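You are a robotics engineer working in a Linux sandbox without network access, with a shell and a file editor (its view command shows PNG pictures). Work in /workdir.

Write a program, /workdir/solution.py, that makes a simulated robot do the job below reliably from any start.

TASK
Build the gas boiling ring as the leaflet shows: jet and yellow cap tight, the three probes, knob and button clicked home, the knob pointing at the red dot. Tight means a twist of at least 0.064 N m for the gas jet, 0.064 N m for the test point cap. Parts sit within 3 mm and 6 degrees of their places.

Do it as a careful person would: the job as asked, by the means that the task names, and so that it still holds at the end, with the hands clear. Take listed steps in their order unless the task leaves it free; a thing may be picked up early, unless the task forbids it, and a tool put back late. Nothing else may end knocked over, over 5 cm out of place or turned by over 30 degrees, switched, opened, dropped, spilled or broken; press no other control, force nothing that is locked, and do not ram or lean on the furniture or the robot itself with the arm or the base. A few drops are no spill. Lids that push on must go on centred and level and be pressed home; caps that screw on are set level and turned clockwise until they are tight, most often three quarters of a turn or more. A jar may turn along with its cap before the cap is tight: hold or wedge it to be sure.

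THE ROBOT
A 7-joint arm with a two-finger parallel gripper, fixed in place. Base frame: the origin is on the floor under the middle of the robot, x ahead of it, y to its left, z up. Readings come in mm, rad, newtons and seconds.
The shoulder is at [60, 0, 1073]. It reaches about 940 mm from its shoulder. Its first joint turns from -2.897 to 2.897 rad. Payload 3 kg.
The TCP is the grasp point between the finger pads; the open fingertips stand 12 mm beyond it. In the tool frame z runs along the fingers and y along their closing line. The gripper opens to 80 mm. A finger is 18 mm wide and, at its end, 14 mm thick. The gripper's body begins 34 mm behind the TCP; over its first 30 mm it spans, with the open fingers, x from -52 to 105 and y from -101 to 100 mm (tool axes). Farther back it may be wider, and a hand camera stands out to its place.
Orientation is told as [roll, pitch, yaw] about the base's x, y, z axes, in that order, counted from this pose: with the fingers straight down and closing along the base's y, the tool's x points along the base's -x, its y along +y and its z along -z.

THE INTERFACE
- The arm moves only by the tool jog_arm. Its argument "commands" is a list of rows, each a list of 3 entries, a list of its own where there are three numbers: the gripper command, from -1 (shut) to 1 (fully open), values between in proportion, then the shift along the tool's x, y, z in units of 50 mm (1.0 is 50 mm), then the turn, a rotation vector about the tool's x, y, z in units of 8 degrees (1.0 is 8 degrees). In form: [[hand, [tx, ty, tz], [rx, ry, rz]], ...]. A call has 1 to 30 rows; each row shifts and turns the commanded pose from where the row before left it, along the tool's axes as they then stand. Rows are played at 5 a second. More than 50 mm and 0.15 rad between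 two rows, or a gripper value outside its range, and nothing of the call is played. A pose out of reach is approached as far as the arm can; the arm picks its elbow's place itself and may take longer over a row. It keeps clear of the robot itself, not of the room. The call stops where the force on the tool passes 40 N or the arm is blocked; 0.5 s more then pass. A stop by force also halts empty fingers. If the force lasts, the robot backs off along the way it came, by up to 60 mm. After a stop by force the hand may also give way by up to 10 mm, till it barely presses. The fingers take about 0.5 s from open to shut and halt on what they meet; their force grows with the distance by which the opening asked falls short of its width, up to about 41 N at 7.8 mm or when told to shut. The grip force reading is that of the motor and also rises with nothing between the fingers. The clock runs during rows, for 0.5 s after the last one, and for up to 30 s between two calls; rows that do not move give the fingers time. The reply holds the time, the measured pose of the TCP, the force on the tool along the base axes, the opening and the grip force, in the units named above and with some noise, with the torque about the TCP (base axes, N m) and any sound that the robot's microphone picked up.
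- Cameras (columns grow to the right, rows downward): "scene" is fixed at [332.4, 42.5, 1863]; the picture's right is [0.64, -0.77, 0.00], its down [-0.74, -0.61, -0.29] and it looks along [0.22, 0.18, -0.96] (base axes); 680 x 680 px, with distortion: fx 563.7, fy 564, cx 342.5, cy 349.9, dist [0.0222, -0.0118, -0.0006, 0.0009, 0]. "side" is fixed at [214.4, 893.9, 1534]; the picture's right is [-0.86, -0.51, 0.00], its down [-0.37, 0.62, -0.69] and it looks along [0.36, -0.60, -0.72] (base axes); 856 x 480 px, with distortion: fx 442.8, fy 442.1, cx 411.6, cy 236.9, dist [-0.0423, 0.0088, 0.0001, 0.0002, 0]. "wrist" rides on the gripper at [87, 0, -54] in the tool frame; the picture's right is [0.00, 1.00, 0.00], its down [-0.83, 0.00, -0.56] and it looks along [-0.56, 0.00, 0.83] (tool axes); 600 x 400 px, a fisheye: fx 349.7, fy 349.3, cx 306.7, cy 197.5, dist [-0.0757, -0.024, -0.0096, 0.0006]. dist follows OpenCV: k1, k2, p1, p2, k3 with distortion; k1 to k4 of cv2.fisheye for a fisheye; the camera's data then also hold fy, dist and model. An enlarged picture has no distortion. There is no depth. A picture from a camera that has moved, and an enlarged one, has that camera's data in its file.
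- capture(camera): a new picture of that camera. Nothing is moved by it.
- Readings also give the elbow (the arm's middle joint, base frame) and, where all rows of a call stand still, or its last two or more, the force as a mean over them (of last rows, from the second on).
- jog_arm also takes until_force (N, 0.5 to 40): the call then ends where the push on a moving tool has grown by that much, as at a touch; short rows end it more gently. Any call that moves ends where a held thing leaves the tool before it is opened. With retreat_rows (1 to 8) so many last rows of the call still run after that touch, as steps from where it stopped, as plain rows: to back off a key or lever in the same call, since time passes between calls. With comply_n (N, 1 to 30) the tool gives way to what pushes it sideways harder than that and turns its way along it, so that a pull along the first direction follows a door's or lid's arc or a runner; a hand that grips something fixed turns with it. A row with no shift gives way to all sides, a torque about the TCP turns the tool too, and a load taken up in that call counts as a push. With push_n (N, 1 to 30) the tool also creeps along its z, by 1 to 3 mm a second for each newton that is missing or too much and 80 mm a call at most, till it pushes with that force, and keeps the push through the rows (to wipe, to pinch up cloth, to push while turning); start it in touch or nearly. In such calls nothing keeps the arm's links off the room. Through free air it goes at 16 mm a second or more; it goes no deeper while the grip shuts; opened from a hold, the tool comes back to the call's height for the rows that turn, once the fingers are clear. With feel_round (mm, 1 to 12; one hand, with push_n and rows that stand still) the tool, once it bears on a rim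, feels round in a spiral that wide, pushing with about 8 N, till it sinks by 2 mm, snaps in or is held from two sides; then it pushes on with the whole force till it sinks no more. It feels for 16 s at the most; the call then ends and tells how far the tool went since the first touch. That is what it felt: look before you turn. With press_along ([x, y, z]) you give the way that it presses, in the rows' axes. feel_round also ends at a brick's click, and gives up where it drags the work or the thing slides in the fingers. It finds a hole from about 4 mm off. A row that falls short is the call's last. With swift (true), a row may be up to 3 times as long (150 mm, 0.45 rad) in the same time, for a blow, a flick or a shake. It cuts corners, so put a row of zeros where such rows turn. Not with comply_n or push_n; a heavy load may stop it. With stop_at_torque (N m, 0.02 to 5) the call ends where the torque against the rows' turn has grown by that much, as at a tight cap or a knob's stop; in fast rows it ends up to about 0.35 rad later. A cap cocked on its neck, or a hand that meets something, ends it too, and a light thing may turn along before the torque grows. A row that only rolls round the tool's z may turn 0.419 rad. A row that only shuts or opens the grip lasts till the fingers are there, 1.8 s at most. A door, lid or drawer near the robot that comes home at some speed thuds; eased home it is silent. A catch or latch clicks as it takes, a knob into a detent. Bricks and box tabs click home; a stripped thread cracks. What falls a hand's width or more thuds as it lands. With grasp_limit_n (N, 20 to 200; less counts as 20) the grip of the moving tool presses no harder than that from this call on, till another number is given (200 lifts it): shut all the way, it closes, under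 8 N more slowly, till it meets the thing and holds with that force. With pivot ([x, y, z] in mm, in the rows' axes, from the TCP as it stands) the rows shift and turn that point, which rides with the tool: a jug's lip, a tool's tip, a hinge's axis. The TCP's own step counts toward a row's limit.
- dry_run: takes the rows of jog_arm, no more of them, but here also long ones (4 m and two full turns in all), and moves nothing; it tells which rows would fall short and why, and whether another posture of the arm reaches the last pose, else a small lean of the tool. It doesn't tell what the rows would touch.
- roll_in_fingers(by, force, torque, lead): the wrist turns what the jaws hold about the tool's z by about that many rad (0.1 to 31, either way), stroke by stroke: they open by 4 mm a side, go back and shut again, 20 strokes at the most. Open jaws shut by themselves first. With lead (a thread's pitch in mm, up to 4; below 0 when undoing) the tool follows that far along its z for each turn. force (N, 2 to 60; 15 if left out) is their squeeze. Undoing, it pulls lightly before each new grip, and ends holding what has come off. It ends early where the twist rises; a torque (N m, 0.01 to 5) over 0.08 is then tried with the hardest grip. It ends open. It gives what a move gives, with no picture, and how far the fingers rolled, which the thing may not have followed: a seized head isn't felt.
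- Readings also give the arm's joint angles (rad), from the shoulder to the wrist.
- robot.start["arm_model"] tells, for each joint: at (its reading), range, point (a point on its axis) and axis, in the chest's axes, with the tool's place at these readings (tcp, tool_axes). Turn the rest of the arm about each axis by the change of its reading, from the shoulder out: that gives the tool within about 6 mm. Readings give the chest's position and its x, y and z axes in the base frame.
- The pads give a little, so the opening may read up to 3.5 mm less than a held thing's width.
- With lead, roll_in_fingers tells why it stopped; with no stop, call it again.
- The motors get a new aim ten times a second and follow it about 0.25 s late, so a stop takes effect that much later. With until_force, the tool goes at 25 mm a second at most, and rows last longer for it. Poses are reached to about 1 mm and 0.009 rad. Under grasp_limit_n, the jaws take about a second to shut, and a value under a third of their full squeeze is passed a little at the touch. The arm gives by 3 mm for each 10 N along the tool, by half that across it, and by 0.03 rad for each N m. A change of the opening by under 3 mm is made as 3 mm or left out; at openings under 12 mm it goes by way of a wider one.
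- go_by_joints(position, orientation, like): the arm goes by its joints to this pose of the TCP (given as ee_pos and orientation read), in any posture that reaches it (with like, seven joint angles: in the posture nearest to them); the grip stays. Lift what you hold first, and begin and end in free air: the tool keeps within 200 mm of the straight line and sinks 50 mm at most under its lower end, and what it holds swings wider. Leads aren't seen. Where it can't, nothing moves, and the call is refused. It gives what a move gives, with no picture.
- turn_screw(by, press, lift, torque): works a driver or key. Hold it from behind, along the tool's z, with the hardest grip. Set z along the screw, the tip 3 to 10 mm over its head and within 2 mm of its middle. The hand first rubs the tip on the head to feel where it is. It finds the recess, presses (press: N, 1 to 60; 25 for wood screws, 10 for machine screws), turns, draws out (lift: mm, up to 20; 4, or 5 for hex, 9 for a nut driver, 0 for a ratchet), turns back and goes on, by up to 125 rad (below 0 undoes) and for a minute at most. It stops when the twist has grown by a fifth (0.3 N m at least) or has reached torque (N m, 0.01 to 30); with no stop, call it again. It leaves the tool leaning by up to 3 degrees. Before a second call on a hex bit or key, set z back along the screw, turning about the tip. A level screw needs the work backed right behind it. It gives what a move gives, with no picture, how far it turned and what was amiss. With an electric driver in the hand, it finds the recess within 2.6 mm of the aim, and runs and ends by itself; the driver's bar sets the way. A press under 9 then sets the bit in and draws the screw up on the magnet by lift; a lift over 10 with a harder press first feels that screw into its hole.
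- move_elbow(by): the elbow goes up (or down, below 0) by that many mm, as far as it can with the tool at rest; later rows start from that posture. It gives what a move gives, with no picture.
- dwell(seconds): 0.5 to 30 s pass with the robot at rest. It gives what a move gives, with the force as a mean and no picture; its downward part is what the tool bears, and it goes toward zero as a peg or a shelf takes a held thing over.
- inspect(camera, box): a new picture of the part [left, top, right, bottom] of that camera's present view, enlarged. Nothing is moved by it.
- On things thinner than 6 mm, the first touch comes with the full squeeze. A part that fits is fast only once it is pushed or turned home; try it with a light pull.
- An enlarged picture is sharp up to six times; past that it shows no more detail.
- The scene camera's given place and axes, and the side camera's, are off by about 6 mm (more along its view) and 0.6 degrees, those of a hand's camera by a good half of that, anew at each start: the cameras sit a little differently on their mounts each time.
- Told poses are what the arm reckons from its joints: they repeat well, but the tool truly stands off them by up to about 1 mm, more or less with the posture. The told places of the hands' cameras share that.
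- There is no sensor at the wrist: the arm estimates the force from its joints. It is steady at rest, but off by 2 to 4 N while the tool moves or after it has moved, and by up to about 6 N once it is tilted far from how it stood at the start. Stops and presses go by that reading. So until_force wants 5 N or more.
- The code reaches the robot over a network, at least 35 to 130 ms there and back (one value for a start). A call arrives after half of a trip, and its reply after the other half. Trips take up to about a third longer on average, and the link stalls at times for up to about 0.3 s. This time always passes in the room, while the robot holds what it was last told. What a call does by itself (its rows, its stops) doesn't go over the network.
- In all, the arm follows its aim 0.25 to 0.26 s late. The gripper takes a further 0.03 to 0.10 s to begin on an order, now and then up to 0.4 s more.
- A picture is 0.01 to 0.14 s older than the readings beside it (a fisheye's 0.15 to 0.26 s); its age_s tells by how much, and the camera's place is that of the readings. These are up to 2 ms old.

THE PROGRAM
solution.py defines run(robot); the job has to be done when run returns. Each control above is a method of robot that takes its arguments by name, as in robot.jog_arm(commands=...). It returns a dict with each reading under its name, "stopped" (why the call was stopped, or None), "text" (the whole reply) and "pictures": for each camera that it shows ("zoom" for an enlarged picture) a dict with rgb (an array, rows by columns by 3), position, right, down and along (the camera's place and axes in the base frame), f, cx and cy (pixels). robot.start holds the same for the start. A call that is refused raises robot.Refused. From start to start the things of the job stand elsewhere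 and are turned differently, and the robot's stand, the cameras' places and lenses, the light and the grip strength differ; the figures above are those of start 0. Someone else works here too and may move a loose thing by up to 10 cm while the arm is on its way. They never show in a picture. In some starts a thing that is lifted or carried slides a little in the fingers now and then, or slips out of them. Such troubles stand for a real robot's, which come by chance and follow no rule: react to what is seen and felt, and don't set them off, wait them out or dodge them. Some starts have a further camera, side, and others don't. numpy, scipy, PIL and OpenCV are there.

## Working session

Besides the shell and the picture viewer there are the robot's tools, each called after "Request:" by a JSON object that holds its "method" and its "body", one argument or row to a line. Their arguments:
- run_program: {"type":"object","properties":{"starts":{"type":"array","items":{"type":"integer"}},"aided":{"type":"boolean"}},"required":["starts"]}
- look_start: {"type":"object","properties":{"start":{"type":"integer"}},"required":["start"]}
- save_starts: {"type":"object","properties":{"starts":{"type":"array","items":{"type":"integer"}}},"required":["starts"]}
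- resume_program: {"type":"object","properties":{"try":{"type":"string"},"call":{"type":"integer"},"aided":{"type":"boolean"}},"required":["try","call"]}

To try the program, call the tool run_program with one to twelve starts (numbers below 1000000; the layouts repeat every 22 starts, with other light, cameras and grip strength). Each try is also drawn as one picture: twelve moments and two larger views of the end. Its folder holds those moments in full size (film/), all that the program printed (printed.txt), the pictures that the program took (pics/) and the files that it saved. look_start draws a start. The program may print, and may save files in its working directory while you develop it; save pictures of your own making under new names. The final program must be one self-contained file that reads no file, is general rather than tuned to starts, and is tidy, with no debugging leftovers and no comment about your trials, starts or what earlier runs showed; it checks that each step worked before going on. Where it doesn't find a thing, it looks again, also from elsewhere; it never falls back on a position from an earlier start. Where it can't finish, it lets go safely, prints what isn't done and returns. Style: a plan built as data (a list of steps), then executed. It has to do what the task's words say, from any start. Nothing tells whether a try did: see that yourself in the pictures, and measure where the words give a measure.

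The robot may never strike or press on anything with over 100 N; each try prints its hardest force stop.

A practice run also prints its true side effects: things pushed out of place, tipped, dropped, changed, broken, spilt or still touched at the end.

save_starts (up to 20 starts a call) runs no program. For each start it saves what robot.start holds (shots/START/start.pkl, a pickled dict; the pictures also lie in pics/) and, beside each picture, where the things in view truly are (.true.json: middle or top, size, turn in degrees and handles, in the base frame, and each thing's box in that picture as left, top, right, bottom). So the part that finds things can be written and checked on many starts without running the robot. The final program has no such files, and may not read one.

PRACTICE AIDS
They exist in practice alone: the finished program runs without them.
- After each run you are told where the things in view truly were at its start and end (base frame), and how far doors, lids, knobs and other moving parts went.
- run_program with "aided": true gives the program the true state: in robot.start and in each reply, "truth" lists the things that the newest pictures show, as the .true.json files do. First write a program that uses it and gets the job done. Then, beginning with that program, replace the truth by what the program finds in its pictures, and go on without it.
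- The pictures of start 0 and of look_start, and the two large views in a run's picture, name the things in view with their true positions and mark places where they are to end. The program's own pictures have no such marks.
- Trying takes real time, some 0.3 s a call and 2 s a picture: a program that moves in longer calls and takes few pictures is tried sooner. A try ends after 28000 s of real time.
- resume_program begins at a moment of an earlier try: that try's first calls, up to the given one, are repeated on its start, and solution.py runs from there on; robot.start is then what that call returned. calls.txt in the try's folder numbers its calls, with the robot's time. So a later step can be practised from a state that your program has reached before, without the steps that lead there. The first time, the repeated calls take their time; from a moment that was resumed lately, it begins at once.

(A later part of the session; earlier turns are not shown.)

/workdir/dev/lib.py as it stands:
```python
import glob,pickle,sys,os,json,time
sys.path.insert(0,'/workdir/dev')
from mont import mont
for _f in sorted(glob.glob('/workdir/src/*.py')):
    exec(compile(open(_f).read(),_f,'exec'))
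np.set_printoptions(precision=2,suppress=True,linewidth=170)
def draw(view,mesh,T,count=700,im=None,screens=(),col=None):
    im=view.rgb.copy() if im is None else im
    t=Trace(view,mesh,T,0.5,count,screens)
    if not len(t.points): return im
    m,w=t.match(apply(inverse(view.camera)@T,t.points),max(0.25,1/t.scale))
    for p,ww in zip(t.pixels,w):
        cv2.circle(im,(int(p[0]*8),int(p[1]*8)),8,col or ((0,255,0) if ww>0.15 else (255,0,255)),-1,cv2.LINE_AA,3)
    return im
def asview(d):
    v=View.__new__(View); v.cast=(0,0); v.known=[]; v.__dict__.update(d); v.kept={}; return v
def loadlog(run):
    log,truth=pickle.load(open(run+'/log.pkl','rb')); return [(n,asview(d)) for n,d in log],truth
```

```bash
cd /workdir && cat src/l_job.py
```

```text
# ---------------------------------------------------------------- the job

@dataclass(eq=False)
class Step:
    """A part, its seat in the base's frame, how far over the seat it first meets the base, what makes it fast,
    and whether the work so far is looked over after it."""
    name: str
    kind: Kind
    seat: np.ndarray
    mouth: float
    fix: str
    review: bool = False


PLAN = [
    Step('gas jet', JET, spot(0, 0, 12.1), 8.7, 'screw'),
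    Step('test point cap', YELLOW_CAP, spot(*TEST_POINT, 4.8), 9, 'screw'),
    Step('igniter', IGNITER, spot(*PROBE_SEATS['left']), 12, 'click'),
    Step('thermocouple', THERMOCOUPLE, spot(*PROBE_SEATS['front']), 12, 'click'),
    Step('pilot burner', PILOT, spot(*PROBE_SEATS['right']), 12, 'click'),
    Step('spill ring', SPILL_RING, spot(0, 0), 7.9, 'lay'),
    Step('burner body', BODY, spot(0, 0), 12.1, 'lay'),
    Step('flame ring', FLAME_RING, spot(0, 0, 37), 7, 'lay'),
    Step('burner cap', BURNER_CAP, spot(0, 0, 50.3), 5.7, 'lay', review=True),
    *[Step(f'pan rest {number}', PAN_REST, corner, 25.9, 'lay') for number, corner in enumerate(CORNERS, 1)],
    Step('knob bezel', BEZEL, spot(*SPINDLE), 8.5, 'lay'),
    Step('gas knob', KNOB, spot(*SPINDLE, 8.5), 9.3, 'click'),
    Step('spark button', BUTTON, spot(*STEM, 3.8), 7.9, 'click'),
]
ATTEMPTS, TWIST, PITCH, THREAD = 16, 0.125, 1.25, 3.7
SEATED_WITHIN, UNMOVED_WITHIN = 2.4, 3.4
TROUBLES = (Hitch, ArithmeticError, LookupError, ValueError, cv2.error)


class Fitter:
    """Carries out the steps of a plan."""

    def __init__(self, robot, plan):
        self.arm, self.bench = Arm(robot), Bench()
        self.hand = Hand(self.arm, self.bench)
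        self.scout = Scout(self.hand, [step.kind for step in plan])
        self.plan, self.shunned = plan, []

    def prepare(self):
        """Finds the base and the parts; tells whether there is a base to build on."""
        scout = self.scout
        for stage in (scout.find_site, scout.stock):
            for _ in range(3):
                try:
                    stage()
                    break
                except TROUBLES as trouble:
                    print(f'looking round: {trouble}')
            else:
                return False
        return True

    def left(self):
        return [step for step in self.plan if step not in self.bench.fitted]

    def seated(self, step):
        """The step's part as it is to sit."""
        return Part(step.kind, self.bench.base @ step.seat)

    def loosen(self, step, at):
        """Counts a fitted part as loose again."""
        del self.bench.fitted[step]
        self.bench.loose.append(Part(step.kind, self.bench.base @ at, 1.0))

    def goals(self, step):
        """The poses in which the part may be left on its seat."""
        turns = TURNS[:1] if step.kind.order == 1 else TURNS
        return raised(self.bench.base @ step.seat @ turns, THREAD * (step.fix == 'screw'))

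    def pick(self, part, view, goals, anyhow=False):
        """Takes the part with a hold that suits one of the goals; tells whether there is such a hold."""
        arm, hand = self.arm, self.hand
        tool, opening, views = None, None, [view]
        for _ in range(4):
            grip = hand.plan_grip(part, goals, self.shunned, tool, anyhow)
            if np.isinf(grip.cost):
                return False
            if grip.hold.opening == opening and alike(grip.tool, tool):
                break
            tool, opening = grip.tool, grip.hold.opening
            hand.approach(raised(tool @ pose(-45 * Z), 10))
            arm.set_jaws(opening)
            view = self.scout.eyes.zoom(part.middle, 22 + 0.6 * part.kind.mesh.size)
            if not self.scout.refine(part, [*views, view], 8):
                view = self.scout.examine(part, views)
            if not view:
                raise Hitch(f'the {part.kind.name} is no longer where it was seen')
            views.append(view)
        self.shunned.append(grip.tool)
        hand.approach(grip.tool)
        gap = hand.lower(grip.tool)
        if gap > 3:
            if len(self.shunned) > 2:
                hand.nudge(part, self.shunned)
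            raise Hitch(f'the fingers met something {gap:.0f} mm over the {part.kind.name}')
        hand.grasp(part, grip.hold)
        hand.rise(8)
        return True

    def set_down(self, goals, look=True):
        """Leaves the held part at one of the poses."""
        hand = self.hand
        goal = hand.plan_placing(goals)
        hand.approach(raised(goal, 25) @ inverse(hand.held.pose))
        if look and goal[2, 2] > 0.9:
            self.scout.gauge()
        tool = raised(goal, -2) @ inverse(hand.held.pose)
        hand.approach(tool)
        if hand.lower(tool) > 12 and look:
            raise Hitch(f'the {hand.held.kind.name} met something over the bench')
        self.let_go()

    def put_aside(self):
        """Leaves the held part in its holder or at a free place, turned as it lay before or else as it hangs now."""
        hand, kind, relief = self.hand, self.hand.held.kind, self.bench.relief()
        places = self.bench.free_places(relief, kind.mesh.size / 2 + 10, self.arm.shoulder)
        choices = [[resting(kind, turn @ pose(turn=lie[:3, :3]), place, relief) for place in places for turn in TURNS]
                   for lie in (hand.origin, hand.carried)]
        choices.insert(0 if kind.holder and hand.origin[2, 2] > 0.9 and not hand.has_slid() else 2, [hand.origin])
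        for goals in filter(None, choices):
            with contextlib.suppress(Hitch):
                return self.set_down(np.array(goals), look=False)
            if not hand.held or hand.has_lost_it():
                break
        raise Hitch(f'the {kind.name} was not put aside')

    def regauge(self):
        """Measures the held part afresh, over a free place where nothing else is seen behind it."""
        arm, hand = self.arm, self.hand
        for place in self.bench.free_places(self.bench.relief(), 20, arm.shoulder)[:1]:
            turn = heading(place - arm.shoulder) - heading(hand.carried[:3, 3] - arm.shoulder)
            hand.approach(pose(place + 20 * Z, turn * Z) @ pose(turn=hand.carried[:3, :3]) @ inverse(hand.held.pose))
        self.scout.gauge(doubt=0.02)

    def choose(self, step, parts):
        """Of like parts: one that stands in the step's seat, else a fallen one that can be taken, else the nearest."""
        seat = self.seated(step).pose

        def rank(part):
            upright = part.pose[2, 2] > 0.95
            urgency = 0 if apart(part.pose, seat) < 30 else 2 if upright else 1 if self.hand.can_take(part) else 3
            return urgency, apart(part.pose, self.bench.base)
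        return min(parts, key=rank) if len(parts) > 1 else parts[0]

    def stands(self, part):
        """Steps that leave a pan rest for a while in a free holder, or turned aside in a free socket."""
        bench, kind = self.bench, part.kind
        if kind is not PAN_REST:
            return []
        seats = [(step.seat @ spin(Z, angle), step.mouth)
                 for step in self.left() if step.kind is kind for angle in circle(4)[1:]]
        seats += [(inverse(bench.base) @ T @ spin(Z, angle), mesh.corners[:, 2].max())
                  for mesh, T in bench.holders if mesh is kind.holder for angle in circle(4)]
        return [Step(kind.name, kind, seat, mouth, 'lay') for seat, mouth in seats
                if all(apart(other.pose, bench.base @ seat) > 30 for other in bench.loose if other is not part)]

    def best_stand(self, part, crowded):
        """The stand that suits the part on its way to a seat, far from a part that it crowds; or None."""
        hand, found = self.hand, [(np.inf, None)]
        seats = np.vstack([self.goals(step) for step in self.left() if step.kind is part.kind])
        for stand in self.stands(part):
            there = self.seated(stand)
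            cost = hand.plan_grip(part, self.goals(stand), self.shunned).cost
            if np.isfinite(cost):
                cost += hand.plan_grip(there, seats, gone=[part]).cost
                found.append((cost + (20 * ramp(apart(there.pose, crowded.pose), 380, 150) if crowded else 0), stand))
        return min(found, key=lambda pair: pair[0])[1]

    def make_room(self, part):
        """Gives a part that has to go before the hand has room at this one; else nudges it, else doubts the map."""
        bench, hand = self.bench, self.hand
        fitted = {other: step for other, step in zip(bench.built(), bench.fitted) if step.kind is PAN_REST}
        near = sorted((other for other in [*bench.loose, *fitted] if other is not part),
                      key=lambda other: np.linalg.norm(other.middle - part.middle))[:8]
        for test in (hand.can_take, hand.can_nudge):
            if test(part, *near):
                count = next(count for count in range(len(near) + 1) if test(part, *near[:count]))
                if not count:
                    hand.nudge(part, self.shunned)
                    raise Hitch(f'the {part.kind.name} lay too tight to be taken')
                other = near[count - 1]
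                if other in fitted:
                    self.loosen(fitted[other], bench.fitted[fitted[other]])
                return other
        for width in (2, 2, 4, 8, 16):
            bench.bare_round(part, width)
            if hand.can_take(part, *near):
                return None
        bench.missed.append(part.middle)
        raise Hitch(f'the hand has no room to take the {part.kind.name}')

    def blocker(self, step):
        """The topmost of the later steps' parts that lie over the step's seat, if there is one."""
        bench, seated = self.bench, self.seated(step)
        for other in self.plan[self.plan.index(step):]:
            if other in bench.fitted and other.fix == 'lay' and self.seated(other).overlaps(seated, 0.1):
                self.loosen(other, bench.fitted[other])
        parts = [part for part in bench.loose if part.kind is not step.kind and part.overlaps(seated, 0.1)]
        return max(parts, key=lambda part: part.middle[2], default=None)

    def fetch(self, step):
        """Takes the step's part or one that is in its way, with halts where no one hold will do.

        Gives the step whose seat it is to go to."""
        hand, in_way, crowded = self.hand, None, None
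        for _ in range(8):
            in_way = in_way or self.blocker(step)
            if in_way:
                part, view = self.scout.locate(in_way.kind, functools.partial(nearest, in_way.pose))
            else:
                part, view = self.scout.locate(step.kind, functools.partial(self.choose, step))
            aim = next(other for other in [step, *self.left()] if other.kind is part.kind)
            free_order = step.kind.holder and part.kind.holder is step.kind.holder
            due = not in_way or free_order and part.pose[2, 3] < self.bench.base[2, 3] - 20
            started = aim.fix == 'screw' and apart(part.pose, self.seated(aim).pose) < aim.mouth - 2
            if due and (started or self.pick(part, view, self.goals(aim))):
                return aim
            if not hand.can_take(part):
                in_way, crowded = self.make_room(part), part
                continue
            stand = self.best_stand(part, crowded)
            if stand and self.pick(part, view, self.goals(stand)):
                return stand
            halts = hand.plan_halt(part, np.vstack([self.goals(other) for other in [aim, *self.stands(part)]]))
            if self.pick(part, view, halts, anyhow=True):
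                self.set_down(halts)
                in_way = crowded = None
        raise Hitch(f'no hold takes the {step.kind.name} to its seat')

    def offer(self, step):
        """Brings the held part onto its seat as far as it goes freely."""
        arm, hand, bench = self.arm, self.hand, self.bench
        goal = hand.plan_placing(self.goals(step), self.shunned)
        self.shunned.append(goal @ inverse(hand.held.pose))
        arm.heard.clear()
        goal = pose(step.seat[:3, 3], (inverse(bench.base) @ goal)[:3, :3])

        def tool(height):
            return raised(bench.base @ goal, height) @ inverse(hand.held.pose)

        def take_aim():
            view = self.scout.gauge()
            if step.seat[2, 3] > -PLATE / 2:
                self.scout.follow_base(view)

        hand.approach(tool(step.mouth + 25))
        take_aim()
        hand.approach(tool(step.mouth + 15))
        if hand.lower(tool(step.mouth + 5)) > 3:
            raise Hitch(f'the {step.name} met something over its seat')
        take_aim()
        height = hand.lower(tool(-2)) - 2
        if step.kind.holder and height > step.mouth - 7:
            hand.press(8, feel_round=8 if step.kind is PAN_REST else 5)
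            if (arm.tool - tool(0))[2, 3] < height - 1.5:
                hand.straighten(bench.base @ goal)
            height = hand.lower(tool(-2)) - 2
        elif step.mouth + 3 > height > (THREAD + 0.7 if step.fix == 'screw' else step.mouth - 2.5):
            hand.press(8, feel_round=4)
            height = (arm.tool - tool(0))[2, 3]
        if step.fix == 'lay' and step.mouth - 1.5 > height > 2.5:
            height = hand.lower(tool(-2) if step.kind.holder else raised(arm.tool, -height - 2), 2.5 * TOUCH) - 2
        if height > (2.5 if step.fix == 'lay' else step.mouth - 2.5):
            raise Hitch(f'the {step.name} stays {height:.1f} mm over its seat')

    def let_go(self):
        self.bench.loose.append(self.hand.release())
        self.hand.back_off()

    def part_of(self, step):
        """The loose part that is nearest to the step's seat, of those that suit it."""
        return nearest(self.seated(step).pose, [part for part in self.bench.loose if part.kind is step.kind])

    def lay(self, step):
        self.let_go()

    def click(self, step):
        """Presses the part home; if it doesn't click, lets it settle and presses again, harder."""
        arm, hand = self.arm, self.hand
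        for attempt in range(3):
            if attempt:
                arm.set_jaws(hand.width + 9)
                arm.set_jaws(0)
            hand.press(30, harder=attempt > 0)
            if arm.heard:
                return self.let_go()
        raise Hitch(f'the {step.name} does not click')

    def screw(self, step):
        """Takes the part from straight above, and turns it till a second try finds it as tight as the first."""
        arm, hand = self.arm, self.hand
        if hand.held:
            self.let_go()
        part, seat = self.part_of(step), self.seated(step).pose
        tools = raised(seat @ TURNS, (part.pose - seat)[2, 3] + 15) @ DOWN
        tool = tools[np.argmin(arm.posture(tools).strain + np.abs(arm.posture(tools).roll + 1.5))]
        hand.approach(raised(tool, 40))
        arm.set_jaws(28)
        self.scout.follow_base(self.scout.eyes.zoom(part.middle, 60))
        tool = shifted(tool, (self.seated(step).pose - seat)[:3, 3])
        hand.approach(tool)
        hand.lower(tool)
        stops = 0
        for _ in range(5):
            text = arm.call('roll_in_fingers', by=25, force=20, torque=TWIST, lead=PITCH)['text']
            if 'hold nothing' in text:
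                raise Hitch(f'the {step.name} is not on its thread')
            stops = stops + 1 if 'rose to the torque' in text or 'turns too hard' in text else 0
            if stops == 2:
                return
        raise Hitch(f'the {step.name} does not get tight')

    def confirm(self, step):
        """Looks whether the part sits in its place."""
        bench, scout, part = self.bench, self.scout, self.part_of(step)
        self.hand.rise(60)
        view = scout.eyes.zoom(part.middle, 55 + 0.4 * step.kind.mesh.size)
        scout.follow_base(view)
        seated, at = scout.verify(step, view, SEATED_WITHIN)
        if not seated:
            part.pose = bench.base @ at
            raise Hitch(f'the {step.name} does not sit right')
        bench.loose.remove(part)
        bench.fitted[step] = at

    def review(self):
        """Looks and tells whether the parts that lie on the base, with none on them, are all still in place."""
        bench, scout, view, count = self.bench, self.scout, None, len(self.bench.fitted)
        for index, step in reversed(list(enumerate(self.plan))):
            above = bench.loose + [self.seated(other) for other in self.plan[index + 1:] if other in bench.fitted]
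            laid = step in bench.fitted and step.fix == 'lay'
            if laid and not any(self.seated(step).overlaps(part, 0.6) for part in above):
                if view is None:
                    view = scout.look(apply(bench.base, (0, -15, 30)), 280, 175, 0.2)
                    scout.follow_base(view)
                seated, at = scout.verify(step, view, UNMOVED_WITHIN)
                if not seated:
                    print(f'{step.name}: it has left its place')
                    self.loosen(step, at)
        return len(bench.fitted) == count

    def recover(self):
        """Brings the hand clear after a hitch, and notes where a lost part may have fallen."""
        hand = self.hand
        if hand.held and hand.has_lost_it():
            part = hand.release()
            seats = [raised(self.seated(step).pose, step.mouth / 3) for step in self.left()
                     if step.kind is part.kind and part.overlaps(self.seated(step))]
            guess = seats[0] if seats else resting(part.kind, np.eye(4), part.middle, self.bench.ground)
            self.bench.loose.append(Part(part.kind, guess))
        elif not hand.held:
            self.arm.set_jaws(self.arm.opening + 9)
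        hand.rise(20)

    def perform(self, step):
        """Works at the step till it is done or an earlier one turns out to be undone; tells whether to go on."""
        hand, aim, offers, upset = self.hand, step, 0, False
        self.shunned = []
        for _ in range(ATTEMPTS):
            try:
                if upset:
                    self.recover()
                if hand.held and (hand.has_slid() or not 0 < offers < (6 if hand.held.kind.holder else 3)):
                    self.put_aside()
                if upset and not hand.held and not self.review() or step in self.bench.fitted:
                    return True
                if not hand.held:
                    offers = 0
                    aim = self.fetch(step)
                if hand.held:
                    offers += 1
                    if offers % 2 == 0:
                        self.regauge()
                    self.offer(aim)
                getattr(self, aim.fix)(aim)
                if aim in self.plan:
                    self.confirm(aim)
                if aim is step:
                    if step.review or not self.left():
                        self.review()
                    return True
                upset = False
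            except TROUBLES as trouble:
                print(f'{step.name}: {trouble}')
                upset = True
        return False

    def withdraw(self):
        """Puts down what is still in the fingers, at a free place or else right below, and lifts the hand clear."""
        arm, hand = self.arm, self.hand
        for attempt in range(4):
            try:
                self.recover()
                if hand.held and attempt < 2:
                    self.put_aside()
                elif hand.held and arm.follow([raised(arm.tool, BENCH_HEIGHT - arm.tool[2, 3])], 5, until_force=TOUCH):
                    self.let_go()
                return hand.rise(80)
            except TROUBLES as trouble:
                print(f'withdrawing: {trouble}')


def run(robot):
    fitter = Fitter(robot, PLAN)
    if fitter.prepare():
        for _ in range(3 * len(PLAN)):
            if not fitter.left() or not fitter.perform(fitter.left()[0]):
                break
        fitter.withdraw()
    left = ', '.join(step.name for step in fitter.left())
    print(f'Not done: {left}' if left else 'The boiling ring is built.')
```

```bash
cd /workdir && cat dev/show.py && cat dev/trace.py | head -120 && sed -n 150,170p runs/062_start110/calls.txt
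```

```text
from lib import *
KINDS={k.name:k.mesh for k in list(globals().values()) if isinstance(k,Kind)}; KINDS['base']=BASE
def views(run):
    out=[]; calls=[int(l.split()[0]) for l in open(run+'/calls.txt') if 'inspect' in l]; pngs=sorted(glob.glob(run+'/pics/*_zoom.png'),key=lambda p:int(os.path.basename(p).split('_')[0])); file=dict(zip(calls[-len(pngs):],pngs))
    V=pickle.load(open(run+'/views.pkl','rb')); nums=sorted({v[0] for v in V}); off=min(file)-V[0][0]; keys=sorted(file); f2={}
    for n in nums:
        while n+off not in file and n+off<keys[-1]: off+=1
        f2[n]=file.get(n+off)
    file=f2
    for n,tag,d,solids in V:
        if os.environ.get("TAG",tag)!=tag: continue
        v=asview(d); v.rgb=cv2.imread(file[n])[...,::-1].copy(); out.append((n,tag,v,solids))
    return out
if __name__=='__main__':
    run=glob.glob('runs/'+sys.argv[1]+'*')[0] if not sys.argv[1].startswith('runs') else sys.argv[1]
    want=sys.argv[2].split(','); cols=int(sys.argv[3]) if len(sys.argv)>3 else 4; size=int(sys.argv[4]) if len(sys.argv)>4 else 400
    ims,labels=[],[]
    for n,tag,v,solids in views(run):
        if (tag in want or str(n) in want) and f'{n} {tag}' not in labels:
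            im=v.rgb.copy()
            if len(sys.argv)<6:
              for name,T in solids:
                try: im=draw(v,KINDS[name],T,300 if name=='base' else 90,im)
                except Exception as e: pass
            ims.append(im); labels.append(f'{n} {tag}')
    mont(ims,cols,size,'v/a.png',labels)
# development wrapper: logs to trace.txt, saves views
import pickle, time, traceback, os, resource
np.set_printoptions(precision=1, suppress=True, linewidth=200)
_log = open('trace.txt', 'w'); _t0 = time.time(); _S = dict(n=0, truth={}, views=[], fitter=None)
def LOG(*a):
    print(f"[{_S['n']}]", *a, file=_log, flush=True)
def _wrap(cls, name, after):
    inner = getattr(cls, name)
    def outer(self, *a, **k):
        r = inner(self, *a, **k); after(self, r, *a, **k); return r
    setattr(cls, name, outer)
def _call(self, r, control, **k):
    _S['n'] += 1
    m = resource.getrusage(0).ru_maxrss // 1024
    if m > _S.get('mem', 0) + 15: _S['mem'] = m; LOG('MEMORY', m)
    for t in r.get('truth', []):
        old = [v for key, v in _S['truth'].items() if key[0] == t['name']]
        if old:
            o = min(old, key=lambda v: np.linalg.norm(np.subtract(v['centre'], t['centre'])))
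            d = np.subtract(t['centre'], o['centre']); f = _S['fitter']
            if np.linalg.norm(d) > 1.5 and not (t['name'] == 'pan rest' and 50 < np.linalg.norm(d)) and not (f and f.hand.held and f.hand.held.kind.name == t['name']):
                LOG('   MOVED', t['name'], d, 'tilt', o['tilt'], t['tilt'])
        _S['truth'] = {key: v for key, v in _S['truth'].items() if key[0] != t['name'] or t['name'] == 'pan rest'}
        _S['truth'][(t['name'], round(t['centre'][0] / 25), round(t['centre'][1] / 25))] = t
    odd = [l.replace('the force on the tool changed by as much as was asked', 'touch').split('; the commanded')[0] for l in r['text'].split('\n') if l.startswith(('heard', 'stopped', 'rolled', 'note')) or 'short' in l]
    if control not in ('jog_arm', 'inspect') or odd or 'push_n' in k:
        LOG('   ', control, {a: b for a, b in k.items() if a in ('push_n', 'until_force', 'feel_round')}, r.get('ee_pos'), 'F', r.get('force'), 'w', r.get('grip_width'), odd)
_wrap(Arm, 'call', _call)
def _err(kind, T):
    ts = [t for t in _S['truth'].values() if t['name'] == kind.name]
    m = apply(T, kind.mesh.middle); tilt = np.degrees(angle_between(T[:3, 2], Z))
    if not ts: return f'at {m} tilt {tilt:.0f}'
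    t = min(ts, key=lambda t: np.linalg.norm(m - t['centre']))
    return f"at {m} tilt {tilt:.0f} err {m - t['centre']} truetilt {t['tilt']}"
def _keep(tag, view, solids):
    d = {k: v for k, v in view.__dict__.items() if k not in ('kept', 'rgb', 'known')}
    _S['views'].append((view.number, tag, d, solids))
def _zoom(self, view, *a, **k): view.number = _S['n']; _S['view'] = view
_wrap(Eyes, 'zoom', _zoom)
_find_base = find_base
def find_base(view, guess):
    T, s = _find_base(view, guess); LOG('find_base', T[:3, 3], f'{s:.2f}'); _keep('base', view, [('base', T)]); return T, s
_calibrate = calibrate
def calibrate(base, views):
    T, M, s = _calibrate(base, views); LOG('calibrate', T[:3, 3], M[:3, 3], rotvec(M) * 1000, f'{s:.2f}')
    for v in views: _keep('cal', v, [('base', T)])
    return T, M, s
_find_parts = find_parts
def find_parts(views, *a):
    t = time.time(); P = _find_parts(views, *a)
    LOG(f'find_parts {time.time() - t:.0f}s wanted {len(a[2])} found {len(P)}')
    for p in P: LOG('     ', p.kind.name, f'{p.score:.2f}', _err(p.kind, p.pose))
    for v in views: _keep('tile', v, [(p.kind.name, p.pose) for p in P])
    return P
def _refine(self, r, part, views, radius):
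    LOG('  refine', part.kind.name, r, f'{part.score:.2f}', _err(part.kind, part.pose)); _keep('refine', views[-1], [(part.kind.name, part.pose)])
_wrap(Scout, 'refine', _refine)
def _plan(self, r, part, *a, **k):
    if len(a) < 3: return
    if r.tool is None: return LOG('  plan none')
    at = inverse(part.pose) @ r.tool
    LOG('  plan', f'cost {r.cost:.1f} at {at[:3, 3]} hold lean {np.degrees(angle_between(-at[:3, 2], Z)):.0f} tool x {r.tool[:3, 0]} z {r.tool[:3, 2]}')
_wrap(Hand, 'plan_halt', lambda self, r, *a: LOG('  HALT', r[0][:3, 3], r[0][:3, 2]))
_wrap(Hand, 'plan_grip', _plan)
_wrap(Hand, 'lower', lambda self, r, *a, **k: LOG(f'  lower {r:.1f}', (self.arm.tool - a[0])[:2, 3], 'F', self.arm.reading['force']))
_wrap(Hand, 'grasp', lambda self, r, part, w: LOG(f'  grasp {self.arm.opening:.1f}/{w.width} gap {w.gap} skew {0 if w.entry is None else np.linalg.norm(rotvec(inverse(w.at) @ w.entry)):.1f}', self.held.pose[:3, 3]))
_fit = fit
def fit(mesh, T, views, *a, **k):
    r = _fit(mesh, T, views, *a, **k)
    if mesh is BASE: _S['base'] = (views[-1], r[1][0], (r[0] - T)[:3, 3])
    return r
_likeness = likeness
def likeness(*a):
    r = _likeness(*a); _S.setdefault('like', []).append(r.mean()); return r
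_gauge = Scout.gauge
def gauge(self, *a, **k):
    before = self.hand.held.pose.copy(); _S['like'] = []
    try: return _gauge(self, *a, **k)
    finally:
        after = self.hand.held.pose
        LOG('  gauge', (after - before)[:3, 3], np.degrees(rotvec(after @ inverse(before))), f"{_S['like'][0]:.2f} {max(_S['like']):.2f} n{len(_S['like'])}", _err(self.hand.held.kind, self.hand.carried))
        _keep('gauge', _S['view'], [(self.hand.held.kind.name, self.hand.carried), ('base', self.bench.base)])
Scout.gauge = gauge
_wrap(Scout, 'follow_base', lambda self, r, view: LOG(f"     base {_S['base'][1]:.2f}", _S['base'][2]))
def _seat(self, r, step, views):
    m = inverse(step.seat) @ r[0]
    LOG('  seat', step.name, m[:3, 3], np.degrees(rotvec(m)), f"{r[1]:.2f}"); _keep('seat', views[-1], [(step.kind.name, self.bench.base @ r[0]), ('base', self.bench.base)])
_wrap(Scout, 'seat_of', _seat)
_wrap(Fitter, 'offer', lambda self, r, step: LOG('  offered', (inverse(self.seated(step).pose) @ self.hand.carried)[:3, 3]))
_wrap(Fitter, 'review', lambda self, r: LOG('  REVIEWED', [s.name for s in self.left()][:3]))
_wrap(Hand, 'nudge', lambda self, r, part, s: LOG('  NUDGED', part.middle))
_wrap(Fitter, 'make_room', lambda self, r, part: LOG('  NEIGHBOUR of', part.kind.name, 'is', r and r.kind.name, r and r.middle))
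_wrap(Fitter, 'best_stand', lambda self, r, *a: r and LOG('  STAND', r.seat[:3, 3], r.seat[:2, 0]))
_wrap(Fitter, 'recover', lambda self, r: LOG('  RECOVERED', bool(self.hand.held)))
def _performed(self, r, step):
    LOG('STEP', step.name, r, f"clock {self.arm.reading['clock']:.0f} real {time.time() - _t0:.0f}")
_wrap(Fitter, 'perform', _performed)
_wrap(Fitter, '__init__', lambda self, r, *a: _S.update(fitter=self))
TROUBLES = Hitch
_init = Hitch.__init__
Hitch.__init__ = lambda self, *a: (LOG('HITCH', *a), _init(self, *a))[1]
_run = run
def run(robot):
    try: _run(robot)
    except Exception: LOG(traceback.format_exc()); print(traceback.format_exc()[-600:])
    pickle.dump(_S['views'], open('views.pkl', 'wb'))
def _prepared(self, r):
    b = self.bench
    pickle.dump(dict(base=b.base, leaflet=b.leaflet, floor=b.ground.floor, heights=b.ground.heights.astype(np.float16), loose=[(p.kind.name, p.pose) for p in b.loose]), open('bench.pkl', 'wb'))
_wrap(Fitter, 'prepare', _prepared)
150 439.9 s jog_arm
151 441.3 s jog_arm
152 443.1 s jog_arm
153 444.7 s jog_arm
154 446.0 s jog_arm
155 447.5 s jog_arm
156 453.0 s jog_arm
157 454.2 s jog_arm
158 454.4 s inspect
159 456.4 s jog_arm
160 461.6 s jog_arm
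161 462.8 s jog_arm
162 462.8 s inspect
163 468.0 s jog_arm
164 469.2 s jog_arm
165 469.2 s inspect
166 471.4 s jog_arm
167 472.7 s jog_arm
168 472.8 s inspect
169 474.9 s jog_arm
170 478.3 s jog_arm
```

```bash
cd /workdir && cat src/h_find.py
```

```text
# ---------------------------------------------------------------- finding things in pictures

BLOCK = 56
FAINT, SEEN, RIVAL, SURE = 0.08, 0.15, 0.3, 0.4
PROPPED = 0.45


def hues(rgb):
    """How much redder than green the colours are, how much greener than blue, and how light."""
    rgb = rgb + 6.0
    return np.log(rgb[..., 0] / rgb[..., 1]), np.log(rgb[..., 1] / rgb[..., 2]), rgb.max(axis=-1)


def paint(view, name):
    """How surely each pixel shows that paint (0 to 1); the robot's own fingers show none, nor do known parts."""
    if 'paints' not in view.kept:
        warm, sunny, light = hues(cv2.GaussianBlur(view.rgb.astype(np.float32), (0, 0), 1.0))
        warm, sunny = (hue - cast * ramp(light, 262, 245) for hue, cast in zip((warm, sunny), view.cast))
        tint = np.hypot(warm, sunny)
        green = ramp(warm, -0.09, -0.16) * ramp(sunny, -0.12, -0.04)
        wood = ramp(warm + sunny, 0.12, 0.22) * ramp(warm, 0.0, 0.05) * ramp(tint, 0.6, 0.45) * ramp(light, 40, 60)
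        golden = ramp(warm - 0.55 * sunny, 0.12, 0.0)
        glare = ramp(light, 215, 240) * ramp(sunny - 2.5 * warm, 0.0, 0.12)
        paints = dict(
            green=green, bench=np.maximum(green, wood), clear=np.ones_like(green),
            red=ramp(warm, 0.35, 0.5) * ramp(sunny - 0.3 * warm, 0.15, 0.03),
            yellow=ramp(sunny, 0.65, 0.9) * golden * ramp(light, 35, 55),
            brass=np.maximum(ramp(sunny, 0.33, 0.48) * ramp(sunny, 1.15, 0.9) * golden, glare),
            copper=ramp(warm, 0.2, 0.35) * ramp(sunny, 0.15, 0.3) * ramp(warm - 0.5 * sunny, 0.02, 0.12),
            orange=ramp(warm, 0.4, 0.5) * ramp(sunny, 0.25, 0.35) * ramp(light, 50, 70),
            blue=ramp(warm + sunny, -0.25, -0.45) * ramp(sunny, -0.05, -0.15),
            black=np.maximum(ramp(tint, 0.17, 0.09) * ramp(light, 190, 110), ramp(light, 55, 35)),
            white=ramp(tint, 0.2, 0.11) * ramp(light, 70, 120),
            steel=ramp(tint, 0.22, 0.1) * ramp(light, 45, 75))
        clear = np.prod([~view.cover(*screen) for screen in hand_screens(view)], axis=0)
        for part in view.known:
            paints[part.kind.paint] = paints[part.kind.paint] * ~view.cover(part.kind.mesh, part.pose)
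        view.kept['paints'] = {key: (mask * clear).astype(np.float32) for key, mask in paints.items()}
    return view.kept['paints'][name]


def paint_at(view, name, points):
    """The same at those of the points that lie in the picture."""
    pixels = view.project(points)
    columns, rows = np.rint(pixels[view.inside(pixels)]).astype(int).T
    return paint(view, name)[rows, columns]


def hand_screens(view):
    return [] if view.tool is None else [(fingers(round(view.opening + 0.5)), view.tool), (PALM_FACE, view.tool)]


def fit(mesh, T, views, spread, reaches, screens=(), count=220, frame=None, colour=None):
    """The pose near T that suits the pictures, and how well each of them bears it out (0 to 1).

    The spread tells how far T may be off along the frame's axes (mm) and about them (rad)."""
    frame = pose(apply(T, mesh.middle)) if frame is None else frame
    rest = inverse(frame) @ T

    def placed(values):
        return frame @ pose(values[:3], values[3:]) @ rest

    def seen(values):
        return [apply(inverse(trace.view.camera) @ placed(values), trace.points) for trace in traces]

    values = np.zeros(6)
    for reach in reaches:
        traces = [Trace(view, mesh, placed(values), reach, count, [*screens, *hand_screens(view)], colour)
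                  for view in views]
        values = adjust(traces, seen, values, spread, reach)
    supports = [trace.support(points, reaches[-1] / 2) for trace, points in zip(traces, seen(values))]
    return placed(values), np.array(supports)


def halo(view, mesh, T):
    """Points just outside the solids, as the camera sees them."""
    middle = apply(T, mesh.middle)
    hull = cv2.convexHull(view.project(apply(T, mesh.corners)).astype(np.float32))[:, 0]
    hull = np.vstack([hull, hull[:1]])
    ends = np.r_[0, np.cumsum(np.linalg.norm(np.diff(hull, axis=0), axis=1))]
    pixels = np.array([np.interp(np.linspace(0, ends[-1], 24, False), ends, values) for values in hull.T]).T
    pixels += unit(pixels - hull.mean(axis=0)) * (1 + 0.8 * view.scale(middle))
    return view.eye + view.rays(pixels) * np.linalg.norm(middle - view.eye)


def expanse(view, mesh, T):
    """How large the solids look from the camera, against their mean over all sides."""
    return 4 * np.maximum(mesh.skin(mesh.size / 40)[1] @ unit(apply(inverse(T), view.eye) - mesh.middle), 0).mean()


def search(view, shape, poses, radius, step, colour='clear', share=0.5):
    """Slides the shape in each pose over the level; gives (score, pose) at the best place of each, best first."""
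    marks = np.linspace(-radius, radius, 2 * round(radius / step) + 1)
    shifts = np.stack(np.meshgrid(marks, marks, 0), axis=-1).reshape(-1, 3)
    grain = view.grain(step * view.scale(apply(poses[0], shape(poses[0]).middle)) * 0.6, colour)
    to_camera, found = inverse(view.camera), []
    slides = (shifts @ to_camera[:3, :3].T).astype(np.float32)[:, None]

    def swept(picture, points):
        pixels = view.flatten(points.astype(np.float32) + slides).astype(np.float32)
        return cv2.remap(picture, pixels, None, cv2.INTER_LINEAR)

    for T in poses:
        mesh = shape(T)
        spacing = mesh.size / (14 if mesh.size < 150 else 22)
        points, tangents = mesh.along(*mesh.outline(apply(inverse(T), view.eye), spacing)[:2])
        seen = apply(to_camera @ T, points)
        way = unit(view.flatten(apply(to_camera @ T, points + 0.1 * tangents)) - view.flatten(seen)) @ [1, 1j]
        facings = swept(grain, seen).view(np.complex64)[..., 0] / (len(points) + 8)
        edges = (facings @ -np.conj(way ** 2)).real - np.abs(facings.sum(axis=1)) * (mesh is BODY.mesh)
        painted = swept(paint(view, colour), apply(to_camera @ T, mesh.core(30))).mean(axis=1)
        scores = (edges + 0.08) * ramp(painted, 0, 1.4 * share)
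        if colour in VIVID:
            spills = swept(paint(view, colour), apply(to_camera, halo(view, mesh, T))).mean(axis=1)
            scores *= painted * (1 - spills) ** 2
        elif colour == 'black':
            scores *= painted * np.sqrt(expanse(view, mesh, T))
        found.append((scores.max(), shifted(T, shifts[np.argmax(scores)])))
    return sorted(found, key=lambda pair: -pair[0])


def paint_share(view, mesh, T, name, screens=()):
    """How much of what the picture shows of the solids has that paint."""
    points = apply(T, mesh.core(300))
    values = paint_at(view, name, points[view.sees(points, [*screens, *hand_screens(view)])])
    return float(values.sum() / (len(values) + 10))


def resting(kind, turn, place, ground):
    """The part so turned, with its middle over the place, as low as it can lie there."""
    drop = np.min(apply(turn, kind.mesh.corners - kind.mesh.middle)[:, 2])
    height = ground.support(place)
    tilted = 0.2 < abs(turn[2, 2]) < 0.99
    if tilted and height < ground.floor + 2 * MAT and not ground.is_flat(place, kind.mesh.size / 2 + 6):
        height = ground.floor
    return pose((*place[:2], height - drop)) @ turn @ pose(-kind.mesh.middle)


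def sweep(view, kind, ground, blocks, turns):
    """The part's likeliest pose in each pictured block of the bench that has its paint: (score, pose)."""
    found = []
    for place in blocks:
        pixel, scale = view.project(place + kind.mesh.middle[2] * Z), view.scale(place)
        if not view.inside(pixel) or scale < 0.5 * view.f / (view.eye - place)[2]:
            continue
        half, colour = (BLOCK + kind.mesh.size) * scale / 2, kind.colour(place[2])
        window = tuple(slice(max(int(at - half), 0), int(at + half)) for at in pixel[::-1])
        if (paint(view, 'bench' if place[2] < ground.floor + 30 else 'clear')[window].mean() > 0.2
                and paint(view, colour)[window].sum() > 0.015 * (kind.mesh.size * scale) ** 2 * kind.share):
            no_holder = kind.holder and ground.under(place, 30) < ground.floor + 1
            prone = [turn for turn in turns if no_holder and turn[2, 2] < 0.9]
            poses = [resting(kind, turn, place, ground) for turn in prone or turns]
            step = np.clip(kind.mesh.size / 20, 1.5, 3)
            found.append(search(view, kind.shown, poses, BLOCK / 2, step, colour, kind.share)[0])
    return found


def likeness(kind, mesh, T, views, supports, screens=()):
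    """How surely each picture shows that part at that pose."""
    colour = kind.colour(T[2, 3])
    shares = np.array([paint_share(view, mesh, T, colour, screens) for view in views])
    spills = np.array([paint_at(view, colour, halo(view, mesh, T)).sum() / 24 for view in views])
    return supports * ramp(shares, 0.03, kind.share) * (1 - spills * (colour in VIVID))


def stands_out(view, mesh, T, screens):
    """How much of the solids' outline is an edge that is black within, and lighter or the bench without."""
    trace = Trace(view, mesh, T, 1, 160, [*screens, *hand_screens(view)])
    if trace.rim.sum() < 4:
        return 0.0
    edge = ramp(trace.match(apply(inverse(view.camera) @ T, trace.points), max(0.5, 1 / trace.scale))[1], 0.05, 0.25)
    covered, light = view.cover(mesh, T, 0), view.smooth(1.0).max(axis=-1)
    across = (1 + 1.3 * trace.scale) * trace.normals
    sides = [tuple(np.clip(np.rint(pixels), 0, view.size - 1).astype(int).T[::-1])
             for pixels in (trace.pixels + across, trace.pixels - across)]
    shares = []
    for within, without in (sides, sides[::-1]):
        contrast = np.maximum(ramp(light[without] / light[within], 1.07, 1.22), paint(view, 'bench')[without])
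        outer = trace.rim & covered[within] & ~covered[without]
        shares += list((edge * contrast * paint(view, 'black')[within])[outer])
    return sum(shares) / (len(shares) + 1)


def all_round(view, mesh, T, screens):
    """How well the picture bears out the solids' edges that run the worst way; one straight edge won't do."""
    trace = Trace(view, mesh, T, 1, 160, [*screens, *hand_screens(view)])
    edge = ramp(trace.match(apply(inverse(view.camera) @ T, trace.points), max(0.5, 1 / trace.scale))[1], 0.05, 0.25)
    return np.linalg.eigvalsh(trace.normals.T * edge @ trace.normals)[0] / (len(edge) + 1)


def pointed(T, views):
    """The knob's pose, or that half a turn on: the one whose pointer lies on the white line."""
    line = np.linspace((0, 6, 28.2), (0, 15, 28.2), 8)
    return max((T, T @ spin(Z, np.pi)),
               key=lambda T: sum(view.sample(view.project(apply(T, line))).sum() for view in views))


def recognise(kind, views, place, radius, ground, fallen, known=(), screens=(), keen=True):
    """The part's likeliest pose near the place, and how surely each picture shows it; the last one leads.

    A keen search also tries a part that is poorly borne out propped up on something, and higher or lower."""
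    view, colour, size = views[-1], kind.colour(ground.support(place)), kind.mesh.size
    fine, wide = max(1.5 / view.scale(place), 0.6), np.clip(size / 12, 2, 7)
    flat = bool(kind.holder or ground.is_flat(place, 0.5 * size + 6))

    def fitted(T, lean, reach):
        mesh, spread, stages = kind.shown(T), [5, 5, 1.5 if len(views) == 1 else 4, lean, lean, 0.2], 3
        if lean == PROPPED:
            spread, stages = [size / 6] * 3 + [lean] * 3, 5
        reaches = np.geomspace(reach, fine * len(views[-2:]), stages)
        T, supports = fit(mesh, T, views, spread, reaches, screens, 160, colour=colour)
        if len(views) > 1:
            frame, spread = pose(apply(T, mesh.middle), view.camera[:3, :3]), [1, 1, 0.1, 0.01, 0.01, 0.01]
            T, supports[-1:] = fit(mesh, T, [view], spread, (1.5, fine), screens, 160, frame, colour)
        match = likeness(kind, mesh, T, views, supports, screens)
        scores = match * [ramp(each.sees(apply(T, mesh.core(60)), screens).mean(), 0.2, 0.8) for each in views]
        if colour == 'black':
            scores *= [ramp(stands_out(each, mesh, T, screens), 0.25, 0.62) for each in views]
        if kind is BODY:
            scores *= [ramp(all_round(each, mesh, T, screens), 0.05, 0.22) for each in views]
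        scores *= ramp(ground.buries(apply(T, mesh.core(60))), 0.6, 0.2)
        borne = T[2, 2] > 0.85 or ground.bears(apply(T, mesh.cloud(4.0)), apply(T, mesh.middle))
        merits = scores * [expanse(each, mesh, T) if kind is PAN_REST else 1 for each in views]
        odds = 0.06 * (T[2, 2] > 0.85) - 0.12 * (T[2, 2] < -0.9) + 0.15 * borne
        return merits.mean() + merits[-1] + 0.05 * match.mean() + odds, T, scores

    def searched(place, radius, lean, count, reach):
        step = max(radius / 14, fine)
        for way in fallen:
            poses = [resting(kind, turn, place, ground) for turn in kind.lies(way, lean < 0.1)]
            for _, T in search(view, kind.shown, poses, radius, step, colour, kind.share)[:count]:
                yield fitted(T, lean, max(1.5 * step, reach))

    def lifted(T, rise):
        middle = apply(T, kind.mesh.middle)
        sunk = ground.lowest(middle, 0.5 * size + 12) - apply(T, kind.mesh.corners)[:, 2].min()
        ray = unit(view.eye - middle)
        return shifted(T, max(rise, sunk - 0.5) * (ray / ray[2] if ray[2] > 0.4 else Z))

    def ranked(entries):
        return sorted(entries, key=lambda entry: -entry[0])

    def better(best, others, margin):
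        other = ranked([*others, best])[0]
        return other if other[0] > best[0] + margin else best

    best = ranked([*(fitted(T, 0.1, 3) for T in known),
                   *searched(place, radius, 0.015 if flat else 0.12, 2 + 2 * keen, 2)])[0]
    for again in range(3 if kind is PAN_REST and len(views) == 1 else 1):
        middle, prone = apply(best[1], kind.mesh.middle), kind is PAN_REST and best[1][2, 2] < 0.95
        if not keen or best[2].mean() > SURE and not prone or again and np.linalg.norm(middle - place) < 12:
            break
        if prone and len(views) == 1:
            place, radius = middle, max(radius, 0.45 * size)
        others = ranked(searched(place, radius, PROPPED, 20 if kind.order == 1 else 8, wide))
        best = better(best, others + [fitted(T, PROPPED, wide) for _, T, _ in others[:5]], 0.1)
        rises = (-MAT, MAT, 2 * MAT) if len(views) > 1 or size > 45 else ()
        best = better(best, [fitted(lifted(best[1], rise), 0.1, 3) for rise in rises], 0.12)
        if size > 45 and best[2].mean() < SURE:
            others = ranked(fitted(lifted(T, MAT * layers), PROPPED, wide)
                            for _, T, _ in others[:3] for layers in (1, 2, 3, 4))
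            best = better(best, others + [fitted(others[0][1], PROPPED, wide)], 0.12)
    _, T, scores = better(best, [fitted(best[1], 0.1, 2)], 0.02)
    return pointed(T, views) if kind is KNOB else kind.squared(lifted(T, 0)), scores
```

```bash
cd /workdir && PYTHONPATH=dev:$PYTHONPATH python dev/show.py runs/062_start110 158,162,165 3 560 raw; cp v/a.png v/b.png; PYTHONPATH=dev:$PYTHONPATH python dev/show.py runs/062_start110 158,162,165 3 560
```

```text
(no output)
```

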